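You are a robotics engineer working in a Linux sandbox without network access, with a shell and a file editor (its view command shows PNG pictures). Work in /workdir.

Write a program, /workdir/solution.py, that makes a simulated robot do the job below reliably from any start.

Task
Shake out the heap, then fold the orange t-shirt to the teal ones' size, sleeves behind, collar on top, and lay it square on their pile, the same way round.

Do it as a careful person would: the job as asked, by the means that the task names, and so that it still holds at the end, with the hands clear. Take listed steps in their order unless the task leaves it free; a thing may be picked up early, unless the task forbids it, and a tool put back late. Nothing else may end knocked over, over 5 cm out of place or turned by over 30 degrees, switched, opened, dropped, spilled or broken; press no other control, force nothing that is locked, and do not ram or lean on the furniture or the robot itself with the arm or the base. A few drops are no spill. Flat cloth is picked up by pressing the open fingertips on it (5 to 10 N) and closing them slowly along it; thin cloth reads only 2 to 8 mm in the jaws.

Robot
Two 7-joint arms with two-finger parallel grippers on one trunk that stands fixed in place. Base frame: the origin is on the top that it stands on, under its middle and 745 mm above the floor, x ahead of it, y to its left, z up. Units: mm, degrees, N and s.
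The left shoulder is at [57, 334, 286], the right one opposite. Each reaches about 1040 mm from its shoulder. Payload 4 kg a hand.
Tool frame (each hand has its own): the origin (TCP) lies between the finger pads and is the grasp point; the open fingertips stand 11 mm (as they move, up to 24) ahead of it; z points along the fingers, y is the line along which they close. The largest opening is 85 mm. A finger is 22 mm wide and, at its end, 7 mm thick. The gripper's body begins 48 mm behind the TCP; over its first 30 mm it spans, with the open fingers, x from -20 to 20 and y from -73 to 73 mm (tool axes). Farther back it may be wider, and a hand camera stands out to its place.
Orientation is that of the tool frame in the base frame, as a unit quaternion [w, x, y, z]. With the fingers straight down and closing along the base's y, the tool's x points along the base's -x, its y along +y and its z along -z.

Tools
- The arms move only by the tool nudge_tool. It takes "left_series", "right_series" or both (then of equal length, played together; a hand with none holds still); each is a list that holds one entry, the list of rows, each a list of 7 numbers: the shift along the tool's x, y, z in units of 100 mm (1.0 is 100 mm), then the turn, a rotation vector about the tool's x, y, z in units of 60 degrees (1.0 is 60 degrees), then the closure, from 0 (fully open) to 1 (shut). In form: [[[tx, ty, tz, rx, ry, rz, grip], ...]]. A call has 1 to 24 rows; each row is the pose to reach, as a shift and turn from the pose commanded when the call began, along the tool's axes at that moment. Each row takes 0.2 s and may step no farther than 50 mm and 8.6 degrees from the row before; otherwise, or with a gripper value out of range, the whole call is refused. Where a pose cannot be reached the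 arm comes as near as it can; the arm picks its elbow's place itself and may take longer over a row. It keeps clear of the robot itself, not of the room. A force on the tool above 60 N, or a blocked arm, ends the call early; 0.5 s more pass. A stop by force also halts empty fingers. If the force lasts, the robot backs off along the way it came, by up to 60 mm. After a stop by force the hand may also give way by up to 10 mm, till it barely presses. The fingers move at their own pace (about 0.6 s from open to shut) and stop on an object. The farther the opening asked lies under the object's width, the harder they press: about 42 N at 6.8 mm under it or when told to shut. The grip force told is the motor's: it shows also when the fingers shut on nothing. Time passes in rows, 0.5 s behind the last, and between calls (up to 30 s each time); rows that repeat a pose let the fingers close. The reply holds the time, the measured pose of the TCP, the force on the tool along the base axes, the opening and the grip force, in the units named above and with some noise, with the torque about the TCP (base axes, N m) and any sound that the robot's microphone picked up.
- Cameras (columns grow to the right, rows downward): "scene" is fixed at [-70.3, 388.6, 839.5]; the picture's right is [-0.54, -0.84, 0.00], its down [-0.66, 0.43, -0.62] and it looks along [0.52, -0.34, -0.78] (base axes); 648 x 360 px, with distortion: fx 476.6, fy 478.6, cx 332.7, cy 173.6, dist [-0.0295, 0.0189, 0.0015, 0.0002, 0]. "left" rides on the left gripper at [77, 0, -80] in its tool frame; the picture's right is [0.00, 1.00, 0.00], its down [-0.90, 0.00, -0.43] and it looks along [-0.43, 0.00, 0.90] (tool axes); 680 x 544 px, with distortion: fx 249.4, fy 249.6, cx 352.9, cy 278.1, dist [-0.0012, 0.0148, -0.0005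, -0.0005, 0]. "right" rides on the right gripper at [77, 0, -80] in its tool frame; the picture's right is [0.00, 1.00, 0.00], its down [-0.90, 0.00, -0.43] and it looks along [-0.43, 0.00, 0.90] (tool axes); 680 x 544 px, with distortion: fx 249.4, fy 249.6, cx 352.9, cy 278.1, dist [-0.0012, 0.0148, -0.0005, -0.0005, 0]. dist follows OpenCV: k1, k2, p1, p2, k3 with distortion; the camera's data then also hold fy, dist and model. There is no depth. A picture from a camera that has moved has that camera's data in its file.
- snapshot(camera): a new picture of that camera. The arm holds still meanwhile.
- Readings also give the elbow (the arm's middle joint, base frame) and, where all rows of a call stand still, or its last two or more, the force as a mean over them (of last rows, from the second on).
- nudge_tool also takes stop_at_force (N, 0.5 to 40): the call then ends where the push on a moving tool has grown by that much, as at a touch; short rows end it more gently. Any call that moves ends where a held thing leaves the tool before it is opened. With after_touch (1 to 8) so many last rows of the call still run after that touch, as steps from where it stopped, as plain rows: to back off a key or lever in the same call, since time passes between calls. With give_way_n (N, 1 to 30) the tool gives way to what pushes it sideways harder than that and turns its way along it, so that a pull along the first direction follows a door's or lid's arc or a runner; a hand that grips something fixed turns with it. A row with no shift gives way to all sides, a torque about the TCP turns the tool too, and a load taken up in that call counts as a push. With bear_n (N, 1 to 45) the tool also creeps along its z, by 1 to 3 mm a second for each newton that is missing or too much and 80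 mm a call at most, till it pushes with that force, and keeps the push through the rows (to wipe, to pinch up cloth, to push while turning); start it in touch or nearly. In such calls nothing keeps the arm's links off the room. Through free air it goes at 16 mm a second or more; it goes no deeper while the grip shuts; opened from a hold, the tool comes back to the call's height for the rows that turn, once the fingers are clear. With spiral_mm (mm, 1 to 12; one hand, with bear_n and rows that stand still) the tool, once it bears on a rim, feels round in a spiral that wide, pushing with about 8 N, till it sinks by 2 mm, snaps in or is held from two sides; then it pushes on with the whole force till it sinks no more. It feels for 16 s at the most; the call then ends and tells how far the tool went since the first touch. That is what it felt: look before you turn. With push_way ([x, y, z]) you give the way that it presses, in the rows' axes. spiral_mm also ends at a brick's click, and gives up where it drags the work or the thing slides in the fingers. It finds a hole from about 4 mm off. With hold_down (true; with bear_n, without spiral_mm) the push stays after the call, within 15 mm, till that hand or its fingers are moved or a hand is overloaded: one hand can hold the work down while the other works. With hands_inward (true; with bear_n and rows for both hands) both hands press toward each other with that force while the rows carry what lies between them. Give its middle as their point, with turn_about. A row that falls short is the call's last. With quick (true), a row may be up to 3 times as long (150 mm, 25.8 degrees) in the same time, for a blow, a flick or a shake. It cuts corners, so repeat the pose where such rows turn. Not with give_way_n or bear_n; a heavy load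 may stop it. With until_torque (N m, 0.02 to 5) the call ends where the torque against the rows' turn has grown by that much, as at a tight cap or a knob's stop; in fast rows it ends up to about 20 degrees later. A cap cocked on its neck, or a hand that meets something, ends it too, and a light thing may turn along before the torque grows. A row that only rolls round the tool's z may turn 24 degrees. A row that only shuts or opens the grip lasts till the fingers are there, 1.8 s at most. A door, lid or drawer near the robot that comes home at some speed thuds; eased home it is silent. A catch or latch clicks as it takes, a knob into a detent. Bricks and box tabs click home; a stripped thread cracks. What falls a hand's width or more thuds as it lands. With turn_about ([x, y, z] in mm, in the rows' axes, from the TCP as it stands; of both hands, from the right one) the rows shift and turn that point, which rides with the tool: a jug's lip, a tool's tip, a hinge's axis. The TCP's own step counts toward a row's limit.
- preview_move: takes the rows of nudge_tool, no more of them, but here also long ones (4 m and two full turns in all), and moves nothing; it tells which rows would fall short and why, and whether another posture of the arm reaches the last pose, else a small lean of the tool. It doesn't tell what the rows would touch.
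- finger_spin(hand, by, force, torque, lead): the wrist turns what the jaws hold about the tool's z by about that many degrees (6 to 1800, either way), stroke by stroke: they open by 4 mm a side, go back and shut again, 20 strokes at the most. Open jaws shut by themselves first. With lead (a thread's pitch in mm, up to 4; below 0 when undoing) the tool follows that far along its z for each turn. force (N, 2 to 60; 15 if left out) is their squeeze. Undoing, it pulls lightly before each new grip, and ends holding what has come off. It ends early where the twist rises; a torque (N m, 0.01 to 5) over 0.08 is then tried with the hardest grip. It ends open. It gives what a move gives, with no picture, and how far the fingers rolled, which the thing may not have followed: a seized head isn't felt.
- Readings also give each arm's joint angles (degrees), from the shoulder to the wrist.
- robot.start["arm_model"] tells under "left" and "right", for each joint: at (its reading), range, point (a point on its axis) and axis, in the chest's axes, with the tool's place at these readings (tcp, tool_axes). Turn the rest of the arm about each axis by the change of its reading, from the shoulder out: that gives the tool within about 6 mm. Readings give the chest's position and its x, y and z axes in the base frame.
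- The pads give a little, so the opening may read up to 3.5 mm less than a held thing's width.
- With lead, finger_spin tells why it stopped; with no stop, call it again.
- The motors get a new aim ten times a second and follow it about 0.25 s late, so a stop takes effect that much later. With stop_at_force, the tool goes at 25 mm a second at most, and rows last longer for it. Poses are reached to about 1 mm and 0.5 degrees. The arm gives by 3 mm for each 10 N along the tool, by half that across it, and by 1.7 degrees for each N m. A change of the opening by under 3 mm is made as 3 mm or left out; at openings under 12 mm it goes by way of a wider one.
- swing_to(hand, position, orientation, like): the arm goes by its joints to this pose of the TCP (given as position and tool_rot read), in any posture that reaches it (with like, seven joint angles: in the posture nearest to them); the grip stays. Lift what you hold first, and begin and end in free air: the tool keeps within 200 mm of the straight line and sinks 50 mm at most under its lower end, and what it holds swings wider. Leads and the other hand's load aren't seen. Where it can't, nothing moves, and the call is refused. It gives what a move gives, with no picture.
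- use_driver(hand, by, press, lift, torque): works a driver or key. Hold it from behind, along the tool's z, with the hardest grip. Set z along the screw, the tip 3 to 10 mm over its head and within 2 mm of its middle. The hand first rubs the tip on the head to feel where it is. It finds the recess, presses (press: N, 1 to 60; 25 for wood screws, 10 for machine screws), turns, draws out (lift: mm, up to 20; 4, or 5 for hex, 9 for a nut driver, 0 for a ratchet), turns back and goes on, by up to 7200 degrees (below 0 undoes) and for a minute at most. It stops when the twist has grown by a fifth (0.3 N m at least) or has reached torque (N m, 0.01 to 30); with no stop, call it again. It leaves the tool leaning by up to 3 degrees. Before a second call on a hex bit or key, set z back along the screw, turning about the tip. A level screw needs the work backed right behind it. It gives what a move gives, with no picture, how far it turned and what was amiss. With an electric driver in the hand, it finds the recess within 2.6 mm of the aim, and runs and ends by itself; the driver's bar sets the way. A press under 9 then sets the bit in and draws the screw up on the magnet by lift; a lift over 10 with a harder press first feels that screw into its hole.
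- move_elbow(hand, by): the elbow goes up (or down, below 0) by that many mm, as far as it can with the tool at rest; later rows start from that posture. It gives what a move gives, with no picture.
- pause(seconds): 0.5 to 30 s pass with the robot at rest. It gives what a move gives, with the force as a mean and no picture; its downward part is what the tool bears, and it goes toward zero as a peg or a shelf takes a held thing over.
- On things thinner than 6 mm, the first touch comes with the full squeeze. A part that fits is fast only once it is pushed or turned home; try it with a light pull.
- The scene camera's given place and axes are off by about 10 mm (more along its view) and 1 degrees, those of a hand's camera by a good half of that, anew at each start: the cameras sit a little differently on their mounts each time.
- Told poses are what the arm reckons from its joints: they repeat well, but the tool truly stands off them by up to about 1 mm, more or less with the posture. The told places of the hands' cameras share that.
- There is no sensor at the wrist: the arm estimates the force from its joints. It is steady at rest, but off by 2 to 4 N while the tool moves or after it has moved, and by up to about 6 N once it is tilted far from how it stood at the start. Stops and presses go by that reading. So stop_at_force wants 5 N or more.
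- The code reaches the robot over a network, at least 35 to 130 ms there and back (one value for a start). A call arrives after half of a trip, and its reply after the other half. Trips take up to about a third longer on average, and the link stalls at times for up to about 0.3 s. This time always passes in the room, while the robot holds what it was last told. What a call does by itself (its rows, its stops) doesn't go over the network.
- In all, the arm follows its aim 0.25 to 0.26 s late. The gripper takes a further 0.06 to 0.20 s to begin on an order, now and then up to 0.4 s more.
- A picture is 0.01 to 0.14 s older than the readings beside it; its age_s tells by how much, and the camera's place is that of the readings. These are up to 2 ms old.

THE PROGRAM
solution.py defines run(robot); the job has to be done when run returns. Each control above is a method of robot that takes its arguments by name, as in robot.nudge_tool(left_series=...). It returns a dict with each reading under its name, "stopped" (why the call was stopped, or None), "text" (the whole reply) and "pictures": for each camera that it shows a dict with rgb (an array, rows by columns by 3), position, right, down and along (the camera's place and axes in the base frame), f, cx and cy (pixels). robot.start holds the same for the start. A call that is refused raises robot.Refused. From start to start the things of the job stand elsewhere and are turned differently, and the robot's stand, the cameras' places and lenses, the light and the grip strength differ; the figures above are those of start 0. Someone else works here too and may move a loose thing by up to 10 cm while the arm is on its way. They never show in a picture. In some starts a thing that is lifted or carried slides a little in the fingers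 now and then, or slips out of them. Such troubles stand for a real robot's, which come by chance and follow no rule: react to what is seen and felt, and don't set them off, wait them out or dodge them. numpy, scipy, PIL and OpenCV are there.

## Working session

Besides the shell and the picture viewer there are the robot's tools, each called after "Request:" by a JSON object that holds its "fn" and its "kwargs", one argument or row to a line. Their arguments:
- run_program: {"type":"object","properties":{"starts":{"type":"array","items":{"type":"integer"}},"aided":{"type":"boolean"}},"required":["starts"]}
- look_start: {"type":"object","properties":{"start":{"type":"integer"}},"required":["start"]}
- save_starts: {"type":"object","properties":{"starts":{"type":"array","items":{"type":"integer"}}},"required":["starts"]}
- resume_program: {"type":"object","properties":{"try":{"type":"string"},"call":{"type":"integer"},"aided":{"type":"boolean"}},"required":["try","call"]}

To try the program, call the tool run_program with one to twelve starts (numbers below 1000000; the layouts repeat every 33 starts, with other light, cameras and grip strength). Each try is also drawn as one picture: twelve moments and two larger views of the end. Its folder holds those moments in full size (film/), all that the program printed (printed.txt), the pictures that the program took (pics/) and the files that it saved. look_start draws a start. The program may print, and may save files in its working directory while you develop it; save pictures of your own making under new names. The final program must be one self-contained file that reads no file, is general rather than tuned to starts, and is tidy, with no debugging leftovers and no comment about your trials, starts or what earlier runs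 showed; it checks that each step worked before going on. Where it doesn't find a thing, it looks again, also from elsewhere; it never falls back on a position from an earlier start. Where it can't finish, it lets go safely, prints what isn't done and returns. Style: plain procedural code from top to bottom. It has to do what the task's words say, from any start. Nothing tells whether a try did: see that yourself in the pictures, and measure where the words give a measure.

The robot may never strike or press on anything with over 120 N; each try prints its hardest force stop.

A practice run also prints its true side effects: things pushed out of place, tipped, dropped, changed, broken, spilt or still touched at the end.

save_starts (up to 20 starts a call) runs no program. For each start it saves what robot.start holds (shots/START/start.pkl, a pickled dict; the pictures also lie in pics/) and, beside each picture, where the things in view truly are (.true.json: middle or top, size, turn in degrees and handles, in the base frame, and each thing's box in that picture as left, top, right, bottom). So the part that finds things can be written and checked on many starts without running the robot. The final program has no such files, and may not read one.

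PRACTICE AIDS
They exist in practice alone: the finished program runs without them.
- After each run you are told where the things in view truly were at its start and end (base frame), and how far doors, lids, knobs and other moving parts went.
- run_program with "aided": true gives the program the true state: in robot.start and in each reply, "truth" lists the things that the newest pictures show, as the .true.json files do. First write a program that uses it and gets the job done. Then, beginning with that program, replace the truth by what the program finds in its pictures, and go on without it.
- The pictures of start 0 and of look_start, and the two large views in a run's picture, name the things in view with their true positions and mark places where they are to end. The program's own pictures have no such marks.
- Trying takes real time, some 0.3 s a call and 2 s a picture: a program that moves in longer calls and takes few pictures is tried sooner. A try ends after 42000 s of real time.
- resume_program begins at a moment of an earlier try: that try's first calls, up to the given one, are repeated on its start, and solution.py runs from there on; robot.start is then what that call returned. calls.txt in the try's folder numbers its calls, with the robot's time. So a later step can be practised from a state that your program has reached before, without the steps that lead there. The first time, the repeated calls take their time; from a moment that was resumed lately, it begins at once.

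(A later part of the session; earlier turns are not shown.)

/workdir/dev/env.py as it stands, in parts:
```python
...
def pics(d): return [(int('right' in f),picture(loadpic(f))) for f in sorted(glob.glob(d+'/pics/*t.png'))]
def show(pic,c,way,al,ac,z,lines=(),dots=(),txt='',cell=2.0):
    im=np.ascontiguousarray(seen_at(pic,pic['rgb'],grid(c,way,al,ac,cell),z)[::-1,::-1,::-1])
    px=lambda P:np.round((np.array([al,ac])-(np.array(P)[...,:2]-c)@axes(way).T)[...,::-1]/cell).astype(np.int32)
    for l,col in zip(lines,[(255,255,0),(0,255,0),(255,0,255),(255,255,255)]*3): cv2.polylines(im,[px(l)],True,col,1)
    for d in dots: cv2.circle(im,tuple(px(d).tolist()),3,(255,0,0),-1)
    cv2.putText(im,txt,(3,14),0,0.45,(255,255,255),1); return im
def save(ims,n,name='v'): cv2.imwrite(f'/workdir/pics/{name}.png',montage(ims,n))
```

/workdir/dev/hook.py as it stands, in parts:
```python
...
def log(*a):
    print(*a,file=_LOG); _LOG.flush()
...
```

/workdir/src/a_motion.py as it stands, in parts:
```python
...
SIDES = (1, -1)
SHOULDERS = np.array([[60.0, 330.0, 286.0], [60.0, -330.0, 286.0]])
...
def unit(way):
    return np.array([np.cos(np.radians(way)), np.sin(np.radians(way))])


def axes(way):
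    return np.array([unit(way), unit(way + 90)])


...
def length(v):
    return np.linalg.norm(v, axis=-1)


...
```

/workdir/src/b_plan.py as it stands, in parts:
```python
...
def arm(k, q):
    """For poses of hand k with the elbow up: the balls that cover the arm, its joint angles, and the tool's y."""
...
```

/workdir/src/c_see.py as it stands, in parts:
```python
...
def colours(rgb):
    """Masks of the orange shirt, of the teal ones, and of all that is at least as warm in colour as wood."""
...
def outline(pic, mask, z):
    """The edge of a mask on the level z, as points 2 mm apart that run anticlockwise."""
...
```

Request:
{"fn": "run_program", "kwargs": {
  "starts": [67,72,74,79,80,82,85,87,76,66,68,77],
  "aided": true
}}

```text
start 67: the program ran to its end; ended at 213 s after 120 calls; force stops 0; side effects: none; picture: runs/011_start67/film.png
truly, at the start (base frame, mm): orange t-shirt middle [367.0, -41.0, 31.0], its own corners (two of the hem, then the upper outer ends) [[400.0, -36.0, 8.0], [376.0, -25.0, 1.0], [326.0, 54.0, 1.0], [374.0, -144.0, 2.0]], the middle of its top edge [320.0, -50.0, 2.0], 21% lying open; folded teal t-shirt middle [352.0, 251.0, 36.0], turned 97.0 degrees; folded teal t-shirt middle [350.0, 256.0, 15.0], turned 94.0 degrees; linen tray middle [353.0, 257.0, 6.0], turned 95.0 degrees; balcony door left sash middle [262.0, -591.0, 362.0], slid to 0.0 (shut 0.0, open 600.0)
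truly, at the end (base frame, mm): orange t-shirt middle [346.0, 258.0, 60.0], its own corners (two of the hem, then the upper outer ends) [[285.0, 249.0, 56.0], [268.0, 311.0, 53.0], [298.0, 269.0, 60.0], [297.0, 178.0, 50.0]], the middle of its top edge [232.0, 239.0, 44.0], 29% lying open; folded teal t-shirt middle [352.0, 251.0, 36.0], turned 97.0 degrees; folded teal t-shirt middle [350.0, 256.0, 15.0], turned 94.0 degrees; linen tray middle [353.0, 257.0, 6.0], turned 95.0 degrees
truly, parts that move: balcony door left sash slides from 0 (shut) to 600 (open) mm: 0 at the start, 0 to 0 on the way, 0 at the end

start 72: the program ran to its end; ended at 244 s after 140 calls; force stops 0; side effects: none; picture: runs/011_start72/film.png
truly, at the start (base frame, mm): orange t-shirt middle [373.0, -40.0, 31.0], its own corners (two of the hem, then the upper outer ends) [[406.0, -32.0, 8.0], [381.0, -23.0, 1.0], [323.0, 51.0, 1.0], [391.0, -142.0, 2.0]], the middle of its top edge [328.0, -53.0, 2.0], 21% lying open; folded teal t-shirt middle [368.0, 299.0, 36.0], turned 68.0 degrees; folded teal t-shirt middle [374.0, 302.0, 15.0], turned 65.0 degrees; linen tray middle [371.0, 303.0, 6.0], turned 67.0 degrees
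truly, at the end (base frame, mm): orange t-shirt middle [383.0, 276.0, 60.0], its own corners (two of the hem, then the upper outer ends) [[294.0, 275.0, 57.0], [310.0, 329.0, 60.0], [384.0, 331.0, 56.0], [334.0, 237.0, 56.0]], the middle of its top edge [281.0, 317.0, 48.0], 27% lying open; folded teal t-shirt middle [368.0, 299.0, 36.0], turned 68.0 degrees; folded teal t-shirt middle [374.0, 302.0, 15.0], turned 65.0 degrees; linen tray middle [371.0, 303.0, 6.0], turned 67.0 degrees
truly, parts that move: balcony door left sash slides from 0 (shut) to 600 (open) mm: 0 at the start, 0 to 0 on the way, 0 at the end

start 74: the program crashed; ended at 75 s after 38 calls; force stops 0; side effects: none; picture: runs/011_start74/film.png
truly, at the start (base frame, mm): orange t-shirt middle [430.0, -153.0, 31.0], its own corners (two of the hem, then the upper outer ends) [[456.0, -132.0, 8.0], [430.0, -134.0, 1.0], [347.0, -90.0, 1.0], [488.0, -239.0, 2.0]], the middle of its top edge [394.0, -183.0, 2.0], 21% lying open; folded teal t-shirt middle [437.0, 144.0, 36.0], turned 86.0 degrees; folded teal t-shirt middle [439.0, 156.0, 15.0], turned 84.0 degrees; linen tray middle [439.0, 149.0, 6.0], turned 85.0 degrees
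truly, at the end (base frame, mm): orange t-shirt middle [430.0, -153.0, 31.0], its own corners (two of the hem, then the upper outer ends) [[456.0, -132.0, 8.0], [430.0, -134.0, 1.0], [347.0, -90.0, 1.0], [488.0, -239.0, 2.0]], the middle of its top edge [394.0, -183.0, 2.0], 21% lying open
Traceback (most recent call last):
  File "solution.py", line 946, in run
    pic, edge = see(heap, S["table"][0][0] + 90, 10, 330)
                ~~~^^^^^^^^^^^^^^^^^^^^^^^^^^^^^^^^^^^^^^
  File "solution.py", line 796, in see
    pic = look("orange", centre, way, height)
  File "solution.py", line 690, in look
    raise Setback(f"no {colour} shirt is to be seen")
<run_path>.Setback: no orange shirt is to be seen

start 79: the program ran to its end; ended at 342 s after 195 calls; force stops 0; side effects: none; picture: runs/011_start79/film.png
truly, at the start (base frame, mm): orange t-shirt middle [385.0, 89.0, 31.0], its own corners (two of the hem, then the upper outer ends) [[409.0, 112.0, 8.0], [383.0, 108.0, 1.0], [296.0, 144.0, 1.0], [450.0, 9.0, 2.0]], the middle of its top edge [352.0, 56.0, 2.0], 21% lying open; folded teal t-shirt middle [360.0, 404.0, 36.0], turned 70.0 degrees; folded teal t-shirt middle [365.0, 409.0, 15.0], turned 67.0 degrees; linen tray middle [363.0, 409.0, 6.0], turned 68.0 degrees
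truly, at the end (base frame, mm): orange t-shirt middle [385.0, 401.0, 53.0], its own corners (two of the hem, then the upper outer ends) [[272.0, 327.0, 15.0], [353.0, 487.0, 49.0], [400.0, 510.0, 16.0], [336.0, 268.0, 1.0]], the middle of its top edge [295.0, 462.0, 60.0], 37% lying open; folded teal t-shirt middle [360.0, 404.0, 36.0], turned 70.0 degrees; folded teal t-shirt middle [365.0, 409.0, 15.0], turned 67.0 degrees; linen tray middle [363.0, 409.0, 6.0], turned 68.0 degrees; balcony door left sash middle [261.0, -541.0, 362.0], slid to 0.0 (shut 0.0, open 600.0)
truly, parts that move: balcony door left sash slides from 0 (shut) to 600 (open) mm: 0 at the start, 0 to 0 on the way, 0 at the end

start 80: the program ran to its end; ended at 206 s after 123 calls; force stops 0; side effects: none; picture: runs/011_start80/film.png
truly, at the start (base frame, mm): orange t-shirt middle [360.0, -17.0, 31.0], its own corners (two of the hem, then the upper outer ends) [[390.0, -2.0, 8.0], [363.0, 1.0, 1.0], [290.0, 59.0, 1.0], [402.0, -112.0, 2.0]], the middle of its top edge [319.0, -41.0, 2.0], 21% lying open; folded teal t-shirt middle [436.0, 309.0, 36.0], turned 96.0 degrees; folded teal t-shirt middle [434.0, 314.0, 15.0], turned 94.0 degrees; linen tray middle [437.0, 314.0, 6.0], turned 95.0 degrees
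truly, at the end (base frame, mm): orange t-shirt middle [423.0, 312.0, 60.0], its own corners (two of the hem, then the upper outer ends) [[339.0, 283.0, 57.0], [331.0, 320.0, 57.0], [365.0, 353.0, 55.0], [391.0, 241.0, 58.0]], the middle of its top edge [321.0, 294.0, 52.0], 26% lying open; folded teal t-shirt middle [436.0, 309.0, 36.0], turned 96.0 degrees; folded teal t-shirt middle [434.0, 314.0, 15.0], turned 94.0 degrees; linen tray middle [437.0, 314.0, 6.0], turned 95.0 degrees
truly, parts that move: balcony door left sash slides from 0 (shut) to 600 (open) mm: 0 at the start, 0 to 0 on the way, 0 at the end

start 82: the program ran to its end; ended at 264 s after 161 calls; force stops 0; side effects: none; picture: runs/011_start82/film.png
truly, at the start (base frame, mm): orange t-shirt middle [283.0, -30.0, 31.0], its own corners (two of the hem, then the upper outer ends) [[313.0, -14.0, 8.0], [286.0, -11.0, 1.0], [213.0, 47.0, 1.0], [324.0, -125.0, 2.0]], the middle of its top edge [242.0, -53.0, 2.0], 21% lying open; folded teal t-shirt middle [317.0, 281.0, 36.0], turned 90.0 degrees; folded teal t-shirt middle [318.0, 290.0, 15.0], turned 87.0 degrees; linen tray middle [318.0, 285.0, 6.0], turned 89.0 degrees; balcony door left sash middle [211.0, -641.0, 362.0], slid to 0.0 (shut 0.0, open 600.0)
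truly, at the end (base frame, mm): orange t-shirt middle [338.0, 259.0, 64.0], its own corners (two of the hem, then the upper outer ends) [[272.0, 238.0, 49.0], [362.0, 154.0, 21.0], [350.0, 348.0, 47.0], [312.0, 202.0, 62.0]], the middle of its top edge [233.0, 274.0, 52.0], 28% lying open; folded teal t-shirt middle [317.0, 281.0, 36.0], turned 90.0 degrees; folded teal t-shirt middle [318.0, 290.0, 15.0], turned 87.0 degrees; linen tray middle [318.0, 285.0, 6.0], turned 89.0 degrees
truly, parts that move: balcony door left sash slides from 0 (shut) to 600 (open) mm: 0 at the start, 0 to 0 on the way, 0 at the end

start 85: the program crashed; ended at 72 s after 30 calls; force stops 0; side effects: child tee is still touched; picture: runs/011_start85/film.png
truly, at the start (base frame, mm): orange t-shirt middle [358.0, -44.0, 31.0], its own corners (two of the hem, then the upper outer ends) [[391.0, -41.0, 8.0], [368.0, -28.0, 1.0], [322.0, 54.0, 1.0], [359.0, -148.0, 2.0]], the middle of its top edge [311.0, -50.0, 2.0], 21% lying open; folded teal t-shirt middle [369.0, 293.0, 36.0], turned 113.0 degrees; folded teal t-shirt middle [367.0, 301.0, 15.0], turned 110.0 degrees; linen tray middle [368.0, 298.0, 6.0], turned 111.0 degrees
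truly, at the end (base frame, mm): orange t-shirt middle [401.0, 209.0, 148.0], its own corners (two of the hem, then the upper outer ends) [[453.0, 142.0, 5.0], [400.0, 326.0, 110.0], [394.0, 262.0, 324.0], [341.0, 110.0, 1.0]], the middle of its top edge [378.0, 265.0, 133.0], 16% lying open; folded teal t-shirt middle [369.0, 293.0, 36.0], turned 113.0 degrees; folded teal t-shirt middle [367.0, 301.0, 15.0], turned 110.0 degrees; linen tray middle [368.0, 298.0, 6.0], turned 111.0 degrees; balcony door left sash middle [212.0, -591.0, 362.0], slid to 0.0 (shut 0.0, open 600.0)
truly, parts that move: balcony door left sash slides from 0 (shut) to 600 (open) mm: 0 at the start, 0 to 0 on the way, 0 at the end
Traceback (most recent call last):
  File "solution.py", line 947, in run
    centre, way = shake_out(pic)
                  ~~~~~~~~~^^^^^
  File "solution.py", line 839, in shake_out
    holding()
    ~~~~~~~^^
  File "solution.py", line 722, in holding
    raise Setback("a hand holds no cloth")
<run_path>.Setback: a hand holds no cloth

start 87: the program crashed; ended at 74 s after 32 calls; force stops 0; side effects: child tee is still touched; picture: runs/011_start87/film.png
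truly, at the start (base frame, mm): orange t-shirt middle [456.0, -146.0, 31.0], its own corners (two of the hem, then the upper outer ends) [[490.0, -139.0, 8.0], [465.0, -129.0, 1.0], [410.0, -53.0, 1.0], [470.0, -249.0, 2.0]], the middle of its top edge [411.0, -157.0, 2.0], 21% lying open; folded teal t-shirt middle [546.0, 201.0, 36.0], turned 105.0 degrees; folded teal t-shirt middle [544.0, 203.0, 15.0], turned 103.0 degrees; linen tray middle [546.0, 206.0, 6.0], turned 104.0 degrees; balcony door left sash middle [362.0, -691.0, 362.0], slid to 0.0 (shut 0.0, open 600.0)
truly, at the end (base frame, mm): orange t-shirt middle [375.0, 149.0, 271.0], its own corners (two of the hem, then the upper outer ends) [[331.0, 231.0, 66.0], [384.0, 231.0, 169.0], [373.0, 182.0, 401.0], [370.0, 140.0, 104.0]], the middle of its top edge [320.0, 147.0, 339.0], 12% lying open
truly, parts that move: balcony door left sash slides from 0 (shut) to 600 (open) mm: 0 at the start, 0 to 0 on the way, 0 at the end
Traceback (most recent call last):
  File "solution.py", line 947, in run
    centre, way = shake_out(pic)
                  ~~~~~~~~~^^^^^
  File "solution.py", line 839, in shake_out
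    holding()
    ~~~~~~~^^
  File "solution.py", line 722, in holding
    raise Setback("a hand holds no cloth")
<run_path>.Setback: a hand holds no cloth

start 76: the program crashed; ended at 165 s after 93 calls; force stops 0; side effects: child tee is still touched; picture: runs/011_start76/film.png
truly, at the start (base frame, mm): orange t-shirt middle [217.0, 94.0, 31.0], its own corners (two of the hem, then the upper outer ends) [[249.0, 104.0, 8.0], [224.0, 111.0, 1.0], [162.0, 182.0, 1.0], [241.0, -7.0, 2.0]], the middle of its top edge [173.0, 78.0, 2.0], 21% lying open; folded teal t-shirt middle [280.0, 311.0, 36.0], turned 86.0 degrees; folded teal t-shirt middle [282.0, 323.0, 15.0], turned 84.0 degrees; linen tray middle [282.0, 316.0, 6.0], turned 85.0 degrees
truly, at the end (base frame, mm): orange t-shirt middle [317.0, -213.0, 11.0], its own corners (two of the hem, then the upper outer ends) [[67.0, -182.0, 7.0], [180.0, -25.0, 51.0], [471.0, -207.0, 48.0], [329.0, -377.0, 2.0]], the middle of its top edge [469.0, -300.0, 2.0], 71% lying open; folded teal t-shirt middle [280.0, 311.0, 36.0], turned 86.0 degrees; linen tray middle [282.0, 316.0, 6.0], turned 85.0 degrees; folded teal t-shirt middle [282.0, 323.0, 15.0], turned 84.0 degrees
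truly, parts that move: balcony door left sash slides from 0 (shut) to 600 (open) mm: 0 at the start, 0 to 0 on the way, 0 at the end
Traceback (most recent call last):
  File "solution.py", line 956, in run
    side_fold(pic, edge, hem, axis, s)
    ~~~~~~~~~^^^^^^^^^^^^^^^^^^^^^^^^^
  File "solution.py", line 891, in side_fold
    handle("side", pic, list(np.swapaxes(path, 0, 1)), [(0, -s * V["sweep"]) @ axes(way)] * 2, step=48, opening=25)
    ~~~~~~^^^^^^^^^^^^^^^^^^^^^^^^^^^^^^^^^^^^^^^^^^^^^^^^^^^^^^^^^^^^^^^^^^^^^^^^^^^^^^^^^^^^^^^^^^^^^^^^^^^^^^^^^
  File "solution.py", line 810, in handle
    track(pairs[1:-2], step)
    ~~~~~^^^^^^^^^^^^^^^^^^^
  File "solution.py", line 127, in track
    raise Setback(reply["stopped"] or "an arm fell short")
<run_path>.Setback: stopped in row 8 (right hand): the arm was blocked (upper arm on something outside); the commanded pose is now the measured one

start 66: the program crashed; ended at 97 s after 45 calls; force stops 0; side effects: linen tray was pushed out of place; child tee is still touched; picture: runs/011_start66/film.png
truly, at the start (base frame, mm): orange t-shirt middle [182.0, 73.0, 31.0], its own corners (two of the hem, then the upper outer ends) [[212.0, 56.0, 8.0], [200.0, 80.0, 1.0], [209.0, 173.0, 1.0], [125.0, -13.0, 2.0]], the middle of its top edge [141.0, 95.0, 2.0], 21% lying open; folded teal t-shirt middle [468.0, 211.0, 36.0], turned 71.0 degrees; folded teal t-shirt middle [474.0, 220.0, 15.0], turned 69.0 degrees; linen tray middle [471.0, 215.0, 6.0], turned 70.0 degrees
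truly, at the end (base frame, mm): orange t-shirt middle [243.0, -243.0, 126.0], its own corners (two of the hem, then the upper outer ends) [[144.0, -365.0, 114.0], [257.0, -225.0, 1.0], [226.0, -133.0, 1.0], [246.0, -207.0, 348.0]], the middle of its top edge [204.0, -289.0, 155.0], 19% lying open; folded teal t-shirt middle [530.0, 277.0, 36.0], turned 48.0 degrees; folded teal t-shirt middle [535.0, 282.0, 15.0], turned 45.0 degrees; linen tray middle [534.0, 280.0, 6.0], turned 46.0 degrees
Traceback (most recent call last):
  File "solution.py", line 947, in run
    centre, way = shake_out(pic)
                  ~~~~~~~~~^^^^^
  File "solution.py", line 839, in shake_out
    holding()
    ~~~~~~~^^
  File "solution.py", line 722, in holding
    raise Setback("a hand holds no cloth")
<run_path>.Setback: a hand holds no cloth

start 68: the program crashed; ended at 211 s after 103 calls; force stops 0; side effects: linen tray was pushed out of place; picture: runs/011_start68/film.png
truly, at the start (base frame, mm): orange t-shirt middle [200.0, -153.0, 31.0], its own corners (two of the hem, then the upper outer ends) [[232.0, -163.0, 8.0], [215.0, -142.0, 1.0], [205.0, -49.0, 1.0], [161.0, -249.0, 2.0]], the middle of its top edge [154.0, -140.0, 2.0], 21% lying open; folded teal t-shirt middle [412.0, 49.0, 36.0], turned 25.0 degrees; folded teal t-shirt middle [419.0, 49.0, 15.0], turned 22.0 degrees; linen tray middle [417.0, 50.0, 6.0], turned 24.0 degrees
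truly, at the end (base frame, mm): orange t-shirt middle [200.0, -153.0, 31.0], its own corners (two of the hem, then the upper outer ends) [[232.0, -163.0, 8.0], [215.0, -142.0, 1.0], [205.0, -49.0, 1.0], [161.0, -249.0, 2.0]], the middle of its top edge [154.0, -140.0, 2.0], 21% lying open
Traceback (most recent call last):
  File "solution.py", line 946, in run
    pic, edge = see(heap, S["table"][0][0] + 90, 10, 330)
                ~~~^^^^^^^^^^^^^^^^^^^^^^^^^^^^^^^^^^^^^^
  File "solution.py", line 796, in see
    pic = look("orange", centre, way, height)
  File "solution.py", line 690, in look
    raise Setback(f"no {colour} shirt is to be seen")
<run_path>.Setback: no orange shirt is to be seen

start 77: the program crashed; ended at 190 s after 113 calls; force stops 0; side effects: child tee is still touched; picture: runs/011_start77/film.png
truly, at the start (base frame, mm): orange t-shirt middle [268.0, -88.0, 31.0], its own corners (two of the hem, then the upper outer ends) [[291.0, -112.0, 8.0], [287.0, -86.0, 1.0], [324.0, 0.0, 1.0], [187.0, -152.0, 2.0]], the middle of its top edge [235.0, -54.0, 2.0], 22% lying open; folded teal t-shirt middle [542.0, 69.0, 36.0], turned 64.0 degrees; folded teal t-shirt middle [544.0, 74.0, 15.0], turned 61.0 degrees; linen tray middle [545.0, 73.0, 6.0], turned 63.0 degrees
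truly, at the end (base frame, mm): orange t-shirt middle [262.0, -165.0, 9.0], its own corners (two of the hem, then the upper outer ends) [[101.0, -14.0, 23.0], [144.0, 17.0, 12.0], [312.0, -225.0, 7.0], [262.0, -283.0, 38.0]], the middle of its top edge [371.0, -313.0, 6.0], 49% lying open; folded teal t-shirt middle [535.0, 72.0, 36.0], turned 62.0 degrees; linen tray middle [538.0, 76.0, 6.0], turned 61.0 degrees; battery candle middle [76.0, -397.0, -252.0], turned 45.0 degrees; fittings tray middle [34.0, -320.0, -282.0], turned 45.0 degrees; candle holder middle [23.0, -450.0, -274.0], turned 45.0 degrees
truly, parts that move: balcony door left sash slides from 0 (shut) to 600 (open) mm: 0 at the start, 0 to 0 on the way, 0 at the end
Traceback (most recent call last):
  File "solution.py", line 958, in run
    finish(pic, edge, hem, axis)
    ~~~~~~^^^^^^^^^^^^^^^^^^^^^^
  File "solution.py", line 914, in finish
    handle("drape", pic, path, [(-30, 0) @ axes(pile["way"])] * 2, mid=3)
    ~~~~~~^^^^^^^^^^^^^^^^^^^^^^^^^^^^^^^^^^^^^^^^^^^^^^^^^^^^^^^^^^^^^^^
  File "solution.py", line 806, in handle
    pinch(pairs[0]); holding()
                     ~~~~~~~^^
  File "solution.py", line 722, in holding
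    raise Setback("a hand holds no cloth")
<run_path>.Setback: a hand holds no cloth
```

```bash
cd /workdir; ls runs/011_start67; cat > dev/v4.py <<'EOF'
exec(open('/workdir/dev/env.py').read())
import pickle
def kept(d):
    out=[]
    for f in sorted(glob.glob(f'/workdir/runs/{d}/keep*.pkl')):
        p=pickle.load(open(f,'rb')); p.update(colours(p['rgb'])); p['shown']=ndimage.binary_erosion(p['rgb'].any(-1),iterations=3); out.append(p)
    return out
def tile(p,txt,cell=1.6,half=(230,230)):
    t=p['truth']['orange']; c=np.array(t['centre'][:2]); f=p['truth']['folded']
    if length(c-f['centre'][:2])<80:
        c,w=np.array(f['centre'][:2]),f['yaw']-90; box=c+np.array([(114.5,94.5),(114.5,-94.5),(-114.5,-94.5),(-114.5,94.5)])@axes(w)
        return show(p,c,w,half[0]*.7,half[1]*.7,55,[box],txt=txt,cell=cell*.7)
    try: e=outline(p,p['orange'],4); c=(e.max(0)+e.min(0))/2
    except Setback: pass
    return show(p,c,0,*half,4,txt=txt+' %.2f'%t['lies_open'],cell=cell)
if __name__=='__main__' and sys.argv[0].endswith('v4.py'):
    run=sys.argv[1]; rows=[[tile(p,s,2.0) for p in kept(f'{run}_start{s}')] for s in sys.argv[2:]]
    save([cv2.resize(m,(231,231)) for r in rows for m in r],7)
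EOF
python3 dev/v4.py 011 72 67 80 82; for s in 67 72 80 82; do echo == $s; grep -E "^(span|flat|strip|bundle|END|unmoved|STEP|[0-9]+ \{)" runs/011_start$s/log.txt | cut -c1-230 | sed 's/\.0//g; s/(array.*//' | tr '\n' ';'; echo; grep real runs/011_start$s/log.txt | tail -1 | cut -c1-40; done
```

```text
calls.txt
film
film.png
keep01.pkl
keep02.pkl
keep03.pkl
keep04.pkl
keep05.pkl
keep06.pkl
log.txt
pics
printed.txt
solution.py
== 67
1 {'grip': 'A2', 'inset': 8, 'lean': 35, 'sweep': 40, 'dir': 75, 'half': (84, 92), 'fin': 'Z'} ;STEP shake;unmoved 0 53 2329;unmoved 0 68 2452;span 406.50948239060216;flat hem 273 length 256 skew 4.9 collar 2 area 894 0.61;STEP hem;unmoved 0 68 2465;unmoved 0 20 1973;flat hem 300 length 427 skew -3 collar 20 area 1327 0.89;STEP side;unmoved 0 54 1722;unmoved 0 67 2283;STEP side;unmoved 0 85 1864;unmoved 0 63 2128;strip left [84, 88, 90, 91, 92, 90, 89, 87, 85, 85, 85, 83] right [-97, -95, -98, -95, -93, -92, -90, -89, -89, -91, -90, -93] ends -15 423 top 43;STEP drape;unmoved 0 51 2041;unmoved 0 32 2039;END [[-126, 79], [-115, -88], [95, -83], [95, 103], [-121, 3]] 82;
119 nudge_tool t=212.7 real 2888 | [362,
== 72
6 {'grip': 'A3', 'inset': 8, 'lean': 0, 'sweep': 40, 'dir': 75, 'half': (84, 92), 'fin': 'X3'} ;STEP shake;unmoved 0 72 1954;unmoved 6 138 2134;span 4412736526510364;flat hem 293 length 264 skew 5.6 collar 0 area 938 0.65;STEP hem;unmoved 0 73 2159;unmoved 0 35 2169;flat hem 296 length 422 skew -0.8 collar 17 area 1369 0.93;STEP side;unmoved 0 45 1927;unmoved 0 89 2113;STEP side;unmoved 0 37 1884;unmoved 0 51 2423;strip left [76, 78, 78, 78, 78, 78, 78, 79, 78, 76, 76, 76] right [-106, -103, -103, -103, -102, -102, -101, -99, -96, -96, -96, -95] ends -16 423 top 37;STEP half;unmoved 0 143 1983;unmoved 0 61 2096;bundle 221.81373192971648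 183.80099463809916 top 42;STEP carry3;unmoved 0 111 2224;unmoved 0 90 2162;END [[-76, -111], [118, -103], [110, 72], [-83, 81], [-87, -16]] 83;
139 nudge_tool t=243.9 real 3128 | [380,
== 80
14 {'grip': 'A0', 'inset': 4, 'lean': 35, 'sweep': 40, 'dir': 90, 'half': (84, 92), 'fin': 'Z'} ;STEP shake;unmoved 0 101 2240;unmoved 0 100 2402;span 418.6388129572416;flat hem 302 length 257 skew -1.3 collar -0 area 813 0.57;STEP hem;unmoved 0 123 2673;unmoved 0 40 2071;flat hem 304 length 399 skew 2.6 collar 13 area 1282 0.87;STEP side;unmoved 0 85 1756;unmoved 0 38 2330;STEP side;unmoved 0 21 1622;unmoved 0 55 2251;strip left [76, 80, 82, 83, 84, 85, 86, 88, 91, 93, 95, 96] right [-103, -104, -103, -101, -100, -99, -97, -95, -95, -97, -95, -91] ends -31 403 top 35;STEP drape;unmoved 0 37 2055;unmoved 0 47 2077;END [[-109, 93], [-106, -93], [87, -79], [88, 94], [-116, -3]] 85;
122 nudge_tool t=205.8 real 2835 | [441,
== 82
16 {'grip': 'A2', 'inset': 4, 'lean': 0, 'sweep': 40, 'dir': 90, 'half': (80, 92), 'fin': 'X'} ;STEP shake;unmoved 0 81 2389;unmoved 0 90 2309;span 402.17658951843185;flat hem 270 length 267 skew -4.7 collar 1 area 888 0.61;STEP hem;unmoved 0 47 2373;unmoved 0 141 2096;flat hem 290 length 426 skew -0.5 collar 18 area 1359 0.91;STEP shoulder;unmoved 0 29 3004;unmoved 0 50 3003;flat hem 307 length 423 skew 1.1 collar 21 area 1338 0.9;STEP side;unmoved 0 81 1781;unmoved 0 160 2276;STEP side;unmoved 0 38 1743;unmoved 0 85 2308;strip left [78, 81, 81, 83, 86, 87, 88, 90, 89, 88, 87, 86] right [-94, -97, -97, -97, -97, -98, -97, -96, -94, -95, -94, -95] ends -16 424 top 38;STEP half;unmoved 0 65 2030;unmoved 0 82 2088;bundle 218.8393480149413 194.84284386204672 top 40;STEP carry;unmoved 0 22 3061;unmoved 0 66 3275;END [[-99, -82], [91, -113], [121, 17], [-90, 88], [-84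, -7]] 105;
160 nudge_tool t=264.3 real 3484 | [462,
```

View /workdir/pics/v.png

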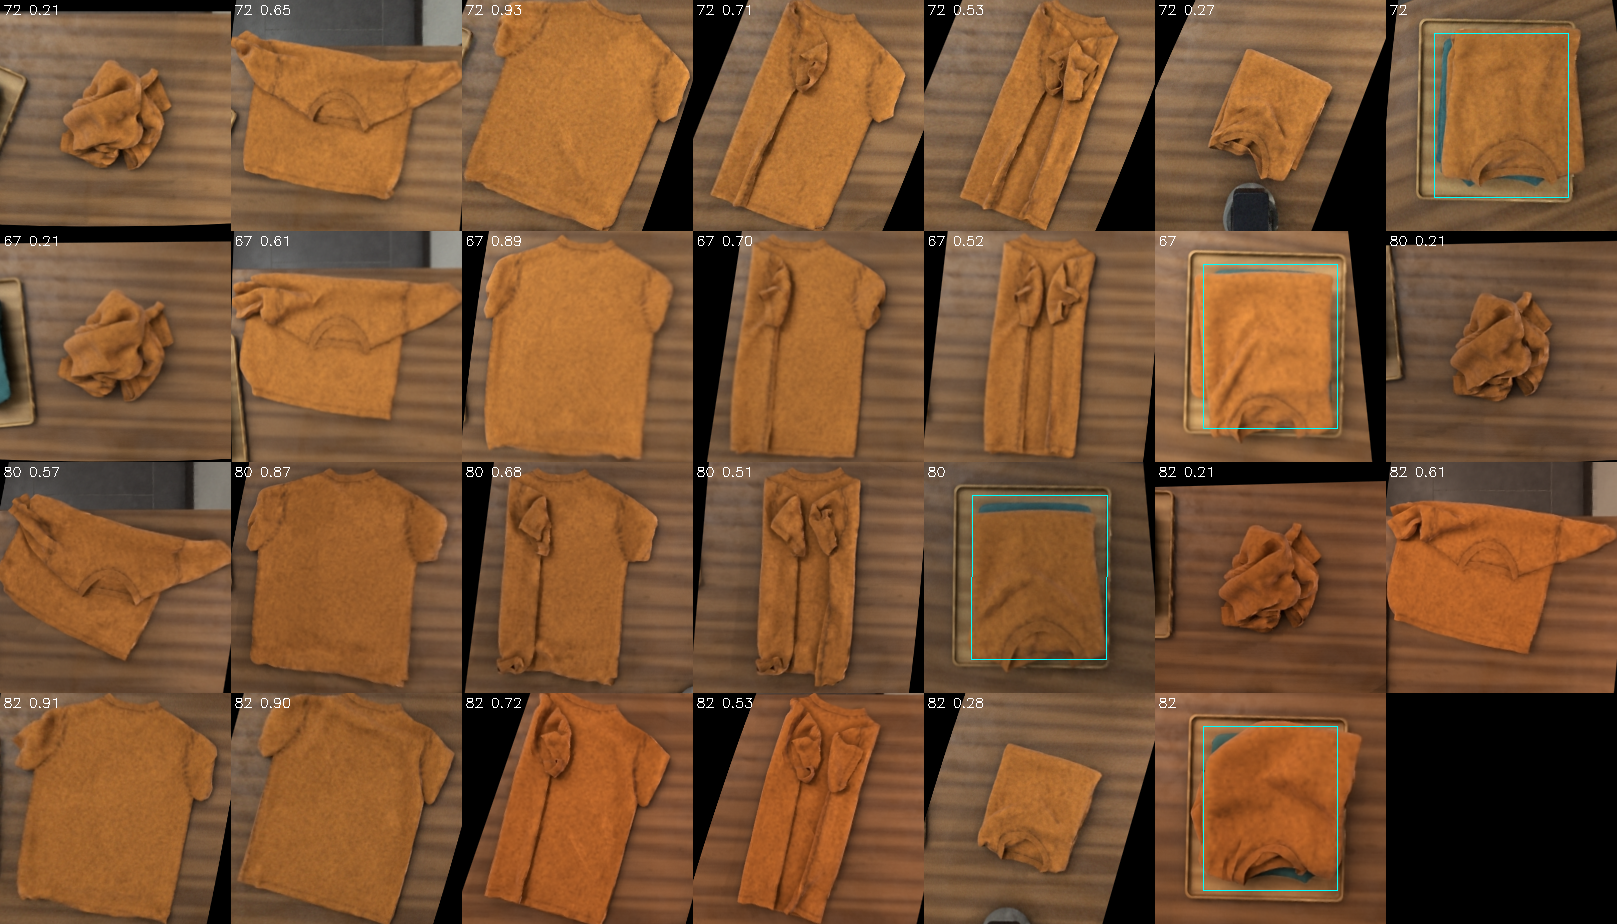

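```bash
cd /workdir
python3 dev/v4.py 011 79 76 77; for s in 85 87 66 72 67; do echo == $s; grep -A14 "STEP shake" runs/011_start$s/log.txt | grep -E "nudge" | tail -3 | sed -E 's/ sw [0-9]+ j \[[^]]*\]//g; s/, /,/g' | cut -c1-330; done; for s in 76 77; do echo == $s;  grep -vE "TRUTH" runs/011_start$s/log.txt | tail -7 | sed 's/, /,/g' | cut -c1-300; done
```

```text
== 85
28 nudge_tool t=65.0 real 443 | [312,49,4,101,0,-2] g 5.1 F [0,1,8] | [393,-139,5,282,4,-18] g 4.7 F [-2,2,11]
29 nudge_tool t=68.2 real 648 | [394,168,350,85,6,-6] g 4.7 F [-2,-2,1] | [364,-169,349,265,11,3] g 4.7 F [1,2,-1]
30 nudge_tool t=71.9 real 816 | [400,244,350,85,9,-5] g 4.7 F [-1,-2,1] | [357,-244,349,265,15,4] g 0.0 F [0,0,-2] !! ['stopped in row 8 (right hand): the held thing left the tool; the commanded pose is now the measured one']
== 87
30 nudge_tool t=69.9 real 510 | [383,-127,7,105,-4,11] g 7.2 F [1,0,8] | [429,-220,7,104,5,-23] g 7.2 F [0,0,11]
31 nudge_tool t=72.7 real 732 | [376,87,439,89,-2,-4] g 6.5 F [0,-2,0] | [382,-84,440,91,4,-7] g 6.1 F [0,2,0]
32 nudge_tool t=74.4 real 820 | [375,118,439,90,-2,-6] g 6.5 F [1,0,0] | [384,-115,441,91,3,-3] g 0.0 F [1,1,1] !! ['stopped in row 4 (right hand): the held thing left the tool; the commanded pose is now the measured one']
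== 66
43 nudge_tool t=91.3 real 847 | [198,176,4,56,6,-8] g 6.6 F [-1,-2,16] | [159,-25,4,241,2,5] g 3.5 F [1,0,6]
44 nudge_tool t=94.1 real 984 | [462,151,350,60,3,-7] g 6.2 F [0,0,-1] | [298,-150,351,241,13,12] g 3.5 F [0,0,-1]
45 nudge_tool t=97.3 real 1093 | [494,211,349,61,2,-4] g 0.0 F [0,0,0] | [266,-209,350,241,18,16] g 3.5 F [-1,-1,-1] !! ['stopped in row 8 (left hand): the held thing left the tool; the commanded pose is now the measured one']
== 72
29 nudge_tool t=67.6 real 582 | [409,168,350,80,5,-5] g 4.4 F [0,-1,-1] | [351,-167,351,260,11,5] g 5.2 F [0,0,-3]
30 nudge_tool t=71.2 real 774 | [420,229,350,80,6,-4] g 4.4 F [0,-5,-1] | [340,-229,350,260,16,6] g 5.2 F [-2,3,-2] !! ["stopped in row 8 (right hand): the force on the tool changed by as much as was asked; the commanded pose now lies on the row's line,as far along as the tool got"]
32 nudge_tool t=73.9 real 879 | [418,219,324,80,6,-2] g 4.4 F [0,-2,0] | [341,-219,325,260,12,8] g 5.2 F [-1,1,-1]
== 67
29 nudge_tool t=69.7 real 650 | [387,172,350,88,7,-6] g 7.0 F [-1,1,-1] | [373,-170,349,269,10,3] g 3.5 F [0,0,0]
30 nudge_tool t=72.6 real 805 | [389,217,349,87,9,-6] g 7.0 F [1,-3,1] | [371,-213,350,268,12,3] g 3.9 F [-2,5,1] !! ["stopped in row 6 (left hand): the force on the tool changed by as much as was asked; the commanded pose now lies on the row's line,as far along as the tool got"]
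32 nudge_tool t=75.3 real 910 | [389,204,325,88,8,-4] g 7.0 F [-1,0,0] | [372,-204,325,267,9,6] g 3.9 F [0,0,1]
== 76
87 swing_to t=157.0 real 2390 | [240,36,99,145,2,-2] g 40.0 F [-1,0,-1] sw 1 j [57,22,0,118,0,42,-23] | [517,-124,99,145,0,0] g 40.3 F [1,0,-1] sw 17 j [41,39,29,91,-22,56,-40]
88 swing_to t=159.1 real 2395 | [240,37,99,145,2,-2] g 40.0 F [-1,0,-1] sw 1 j [57,22,0,118,0,42,-23] | [517,-124,99,145,1,-1] g 40.3 F [-2,-1,0] sw 1 j [24,37,1,90,-1,53,-58]
89 preview_move every row is in reach
unmoved 0 81 1971
unmoved 3 218 2276
92 nudge_tool t=162.6 real 2482 | [240,33,2,144,4,-3] g 3.1 F [-3,0,5] sw 2 j [55,36,-2,120,-1,28,-20] | [519,-124,5,145,1,-1] g 3.7 F [-1,-1,12] sw 1 j [24,46,1,94,-2,40,-57]
93 nudge_tool t=164.7 real 2541 | [193,-30,42,145,-16,-21] g 3.1 F [-1,-2,0] sw 10 j [95,44,16,100,9,57,-53] | [454,-212,56,145,-14,-24] g 3.1 F [-1,-3,0] sw 25 j [-32,38,-40,130,-16,5,-16] !! ['the right upper arm leant on something,up to 153 N','hardest press of base,trunk or arm so far: 115 N','s
== 77
107 nudge_tool t=182.9 real 2602 | [494,-57,253,236,0,0] g 72.3 F [0,0,0] sw 2 j [44,39,5,55,-3,85,-96] | [438,-387,287,255,5,-1] g 72.3 F [1,0,0] sw 5 j [-18,15,-11,89,2,82,82]
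108 nudge_tool t=184.0 real 2607 | [471,-125,177,228,0,1] g 58.4 F [-1,2,1] sw 0 j [48,46,3,56,-3,78,-94] | [377,-395,194,240,6,-5] g 58.4 F [1,-2,-1] sw 3 j [-22,14,-8,108,-2,65,74]
109 nudge_tool t=185.9 real 2613 | [429,-246,100,220,2,4] g 45.2 F [-1,0,-1] sw 2 j [55,60,0,41,-4,77,-94] | [319,-345,100,226,-1,-15] g 44.9 F [0,-2,1] sw 4 j [-29,15,-9,134,-19,37,82]
110 preview_move every row is in reach
unmoved 0 58 2204
unmoved 0 101 2313
113 nudge_tool t=189.7 real 2694 | [427,-249,4,221,1,2] g 6.3 F [-1,0,7] sw 1 j [57,67,2,44,-4,68,-96] | [317,-342,4,233,-5,-21] g 0.0 F [2,-4,16] sw 18 j [-50,39,-27,140,-24,11,105]
```

View /workdir/pics/v.png

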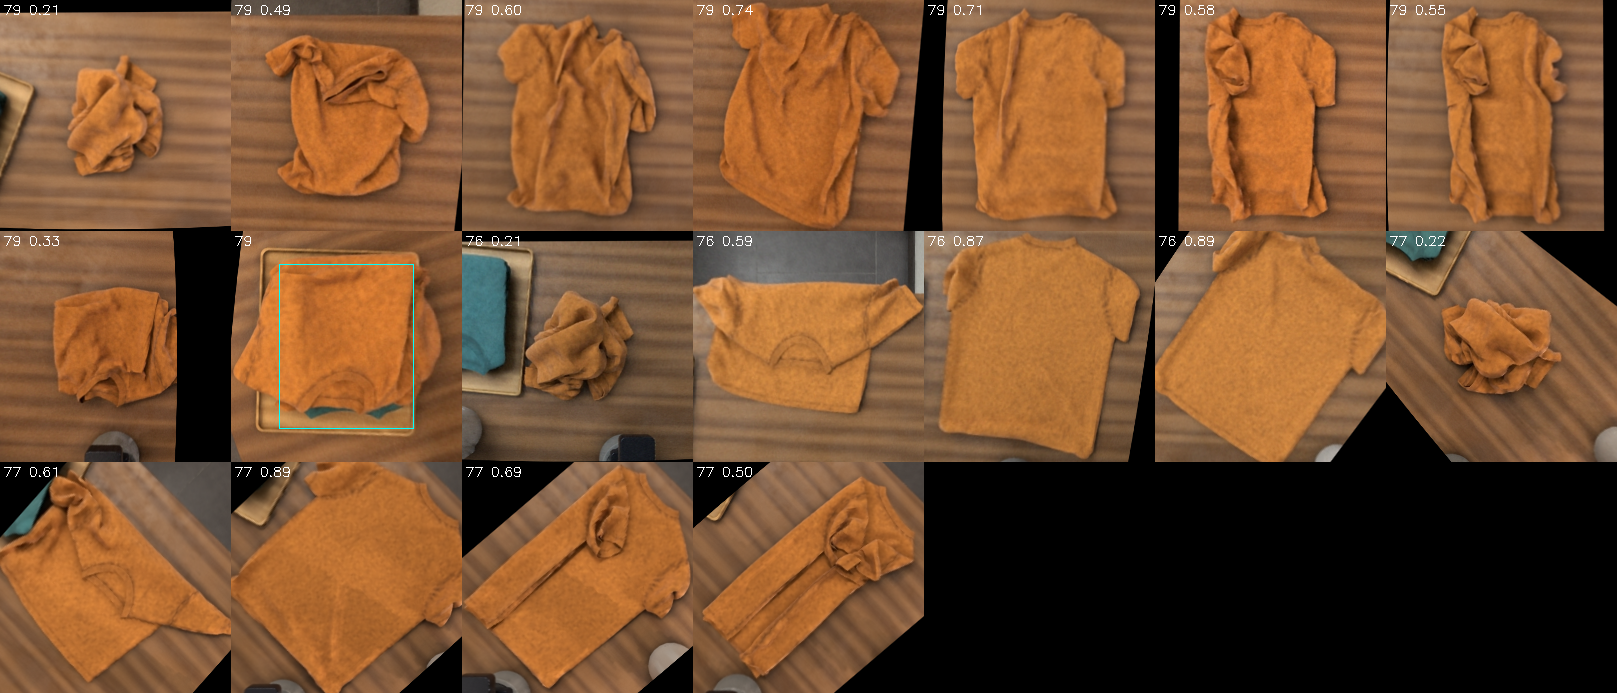

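```bash
cd /workdir && grep -h span runs/011_start79/log.txt; cat > dev/v5.py <<'EOF'
exec(open('/workdir/dev/env.py').read())
ims=[]
for r in ('011_start74','011_start68'):
    P=pics('/workdir/runs/'+r); print(r,[(k,int(p['orange'].sum())) for k,p in P])
    for k,p in (P[-3:] if '74' in r else [P[11],P[12],P[-1]]):
        im=p['rgb'][...,::-1].copy(); cv2.drawContours(im,cv2.findContours(p['orange'].astype(np.uint8),0,1)[0],-1,(255,255,0),1); ims.append(cv2.resize(im,(476,212)))
save(ims,3)
# swivel
rows=[]
for f in glob.glob('/workdir/runs/011_*/log.txt'):
    for l in open(f):
        m=re.findall(r'\| (\[[^]]*\]) g \S+ F \[[^]]*\] sw (\d+) j (\[[^]]*\])',l)
        if 'nudge' in l and len(m)==2:
            for k,(q,sw,j) in enumerate(m):
                q=np.array(json.loads(q)+[0.]); j=json.loads(j); b,J,_=arm(k,q); way=-SIDES[k]*J[0]
                off=421*np.sin(np.radians(j[1]))*np.sin(np.radians(-SIDES[k]*j[0]-way)); side=q[4:6]@unit(way+90)
                rows.append((off,side,J[5],J[4]*SIDES[k],J[1],length(b[14]-SHOULDERS[k])))
R=np.array(rows)
for lo,hi in ((0,35),(35,50),(50,70),(70,90),(90,130)):
    m=(R[:,2]>lo)&(R[:,2]<=hi); a=(R[m,0]@R[m,1])/(R[m,1]@R[m,1]); e=R[m,0]-a*R[m,1]
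    print(lo,hi,m.sum(),'mm per deg %.1f resid sd %.0f max %.0f'%(a,e.std(),abs(e).max()))
print(R[np.argsort(-abs(R[:,0]))[:12]].round().astype(int).tolist())
EOF
python3 dev/v5.py
```

```text
span 151.22141490415083
011_start74 [(0, 11811), (1, 9498), (0, 77987), (1, 8617), (0, 14759), (1, 12825), (0, 88587), (1, 10766), (0, 132250), (1, 87701), (1, 120357), (1, 90450), (1, 60185), (1, 43257)]
011_start68 [(0, 8957), (1, 35549), (0, 102339), (1, 8181), (0, 7735), (1, 6453), (0, 0), (1, 10887), (1, 130108), (0, 7741), (0, 99480), (0, 0), (0, 113213), (1, 8514), (0, 8049), (1, 6718), (0, 74584), (1, 11224), (1, 0), (0, 119276), (1, 9646), (0, 8915), (1, 7252), (0, 76876), (1, 12912), (1, 0), (0, 108723), (1, 10890), (0, 9561), (1, 7611), (0, 78188), (1, 14916), (1, 107047), (1, 0)]
0 35 152 mm per deg 3.2 resid sd 43 max 178
35 50 117 mm per deg 2.5 resid sd 43 max 112
50 70 193 mm per deg 1.2 resid sd 49 max 172
70 90 335 mm per deg 0.6 resid sd 36 max 154
90 130 493 mm per deg 1.0 resid sd 27 max 166
[[184, 27, 68, -30, 12, 399], [-175, -33, 33, 98, 43, 354], [-174, -33, 33, 97, 43, 355], [173, 30, 31, -76, 15, 269], [-169, -43, 48, 66, 34, 405], [166, 0, 91, 0, 1, 535], [161, 27, 59, -32, 13, 416], [159, 0, 91, 0, 1, 535], [159, 0, 91, 0, 1, 536], [-158, -35, 36, 77, 46, 414], [-158, -35, 36, 76, 46, 414], [155, -15, 55, 18, 36, 511]]
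```

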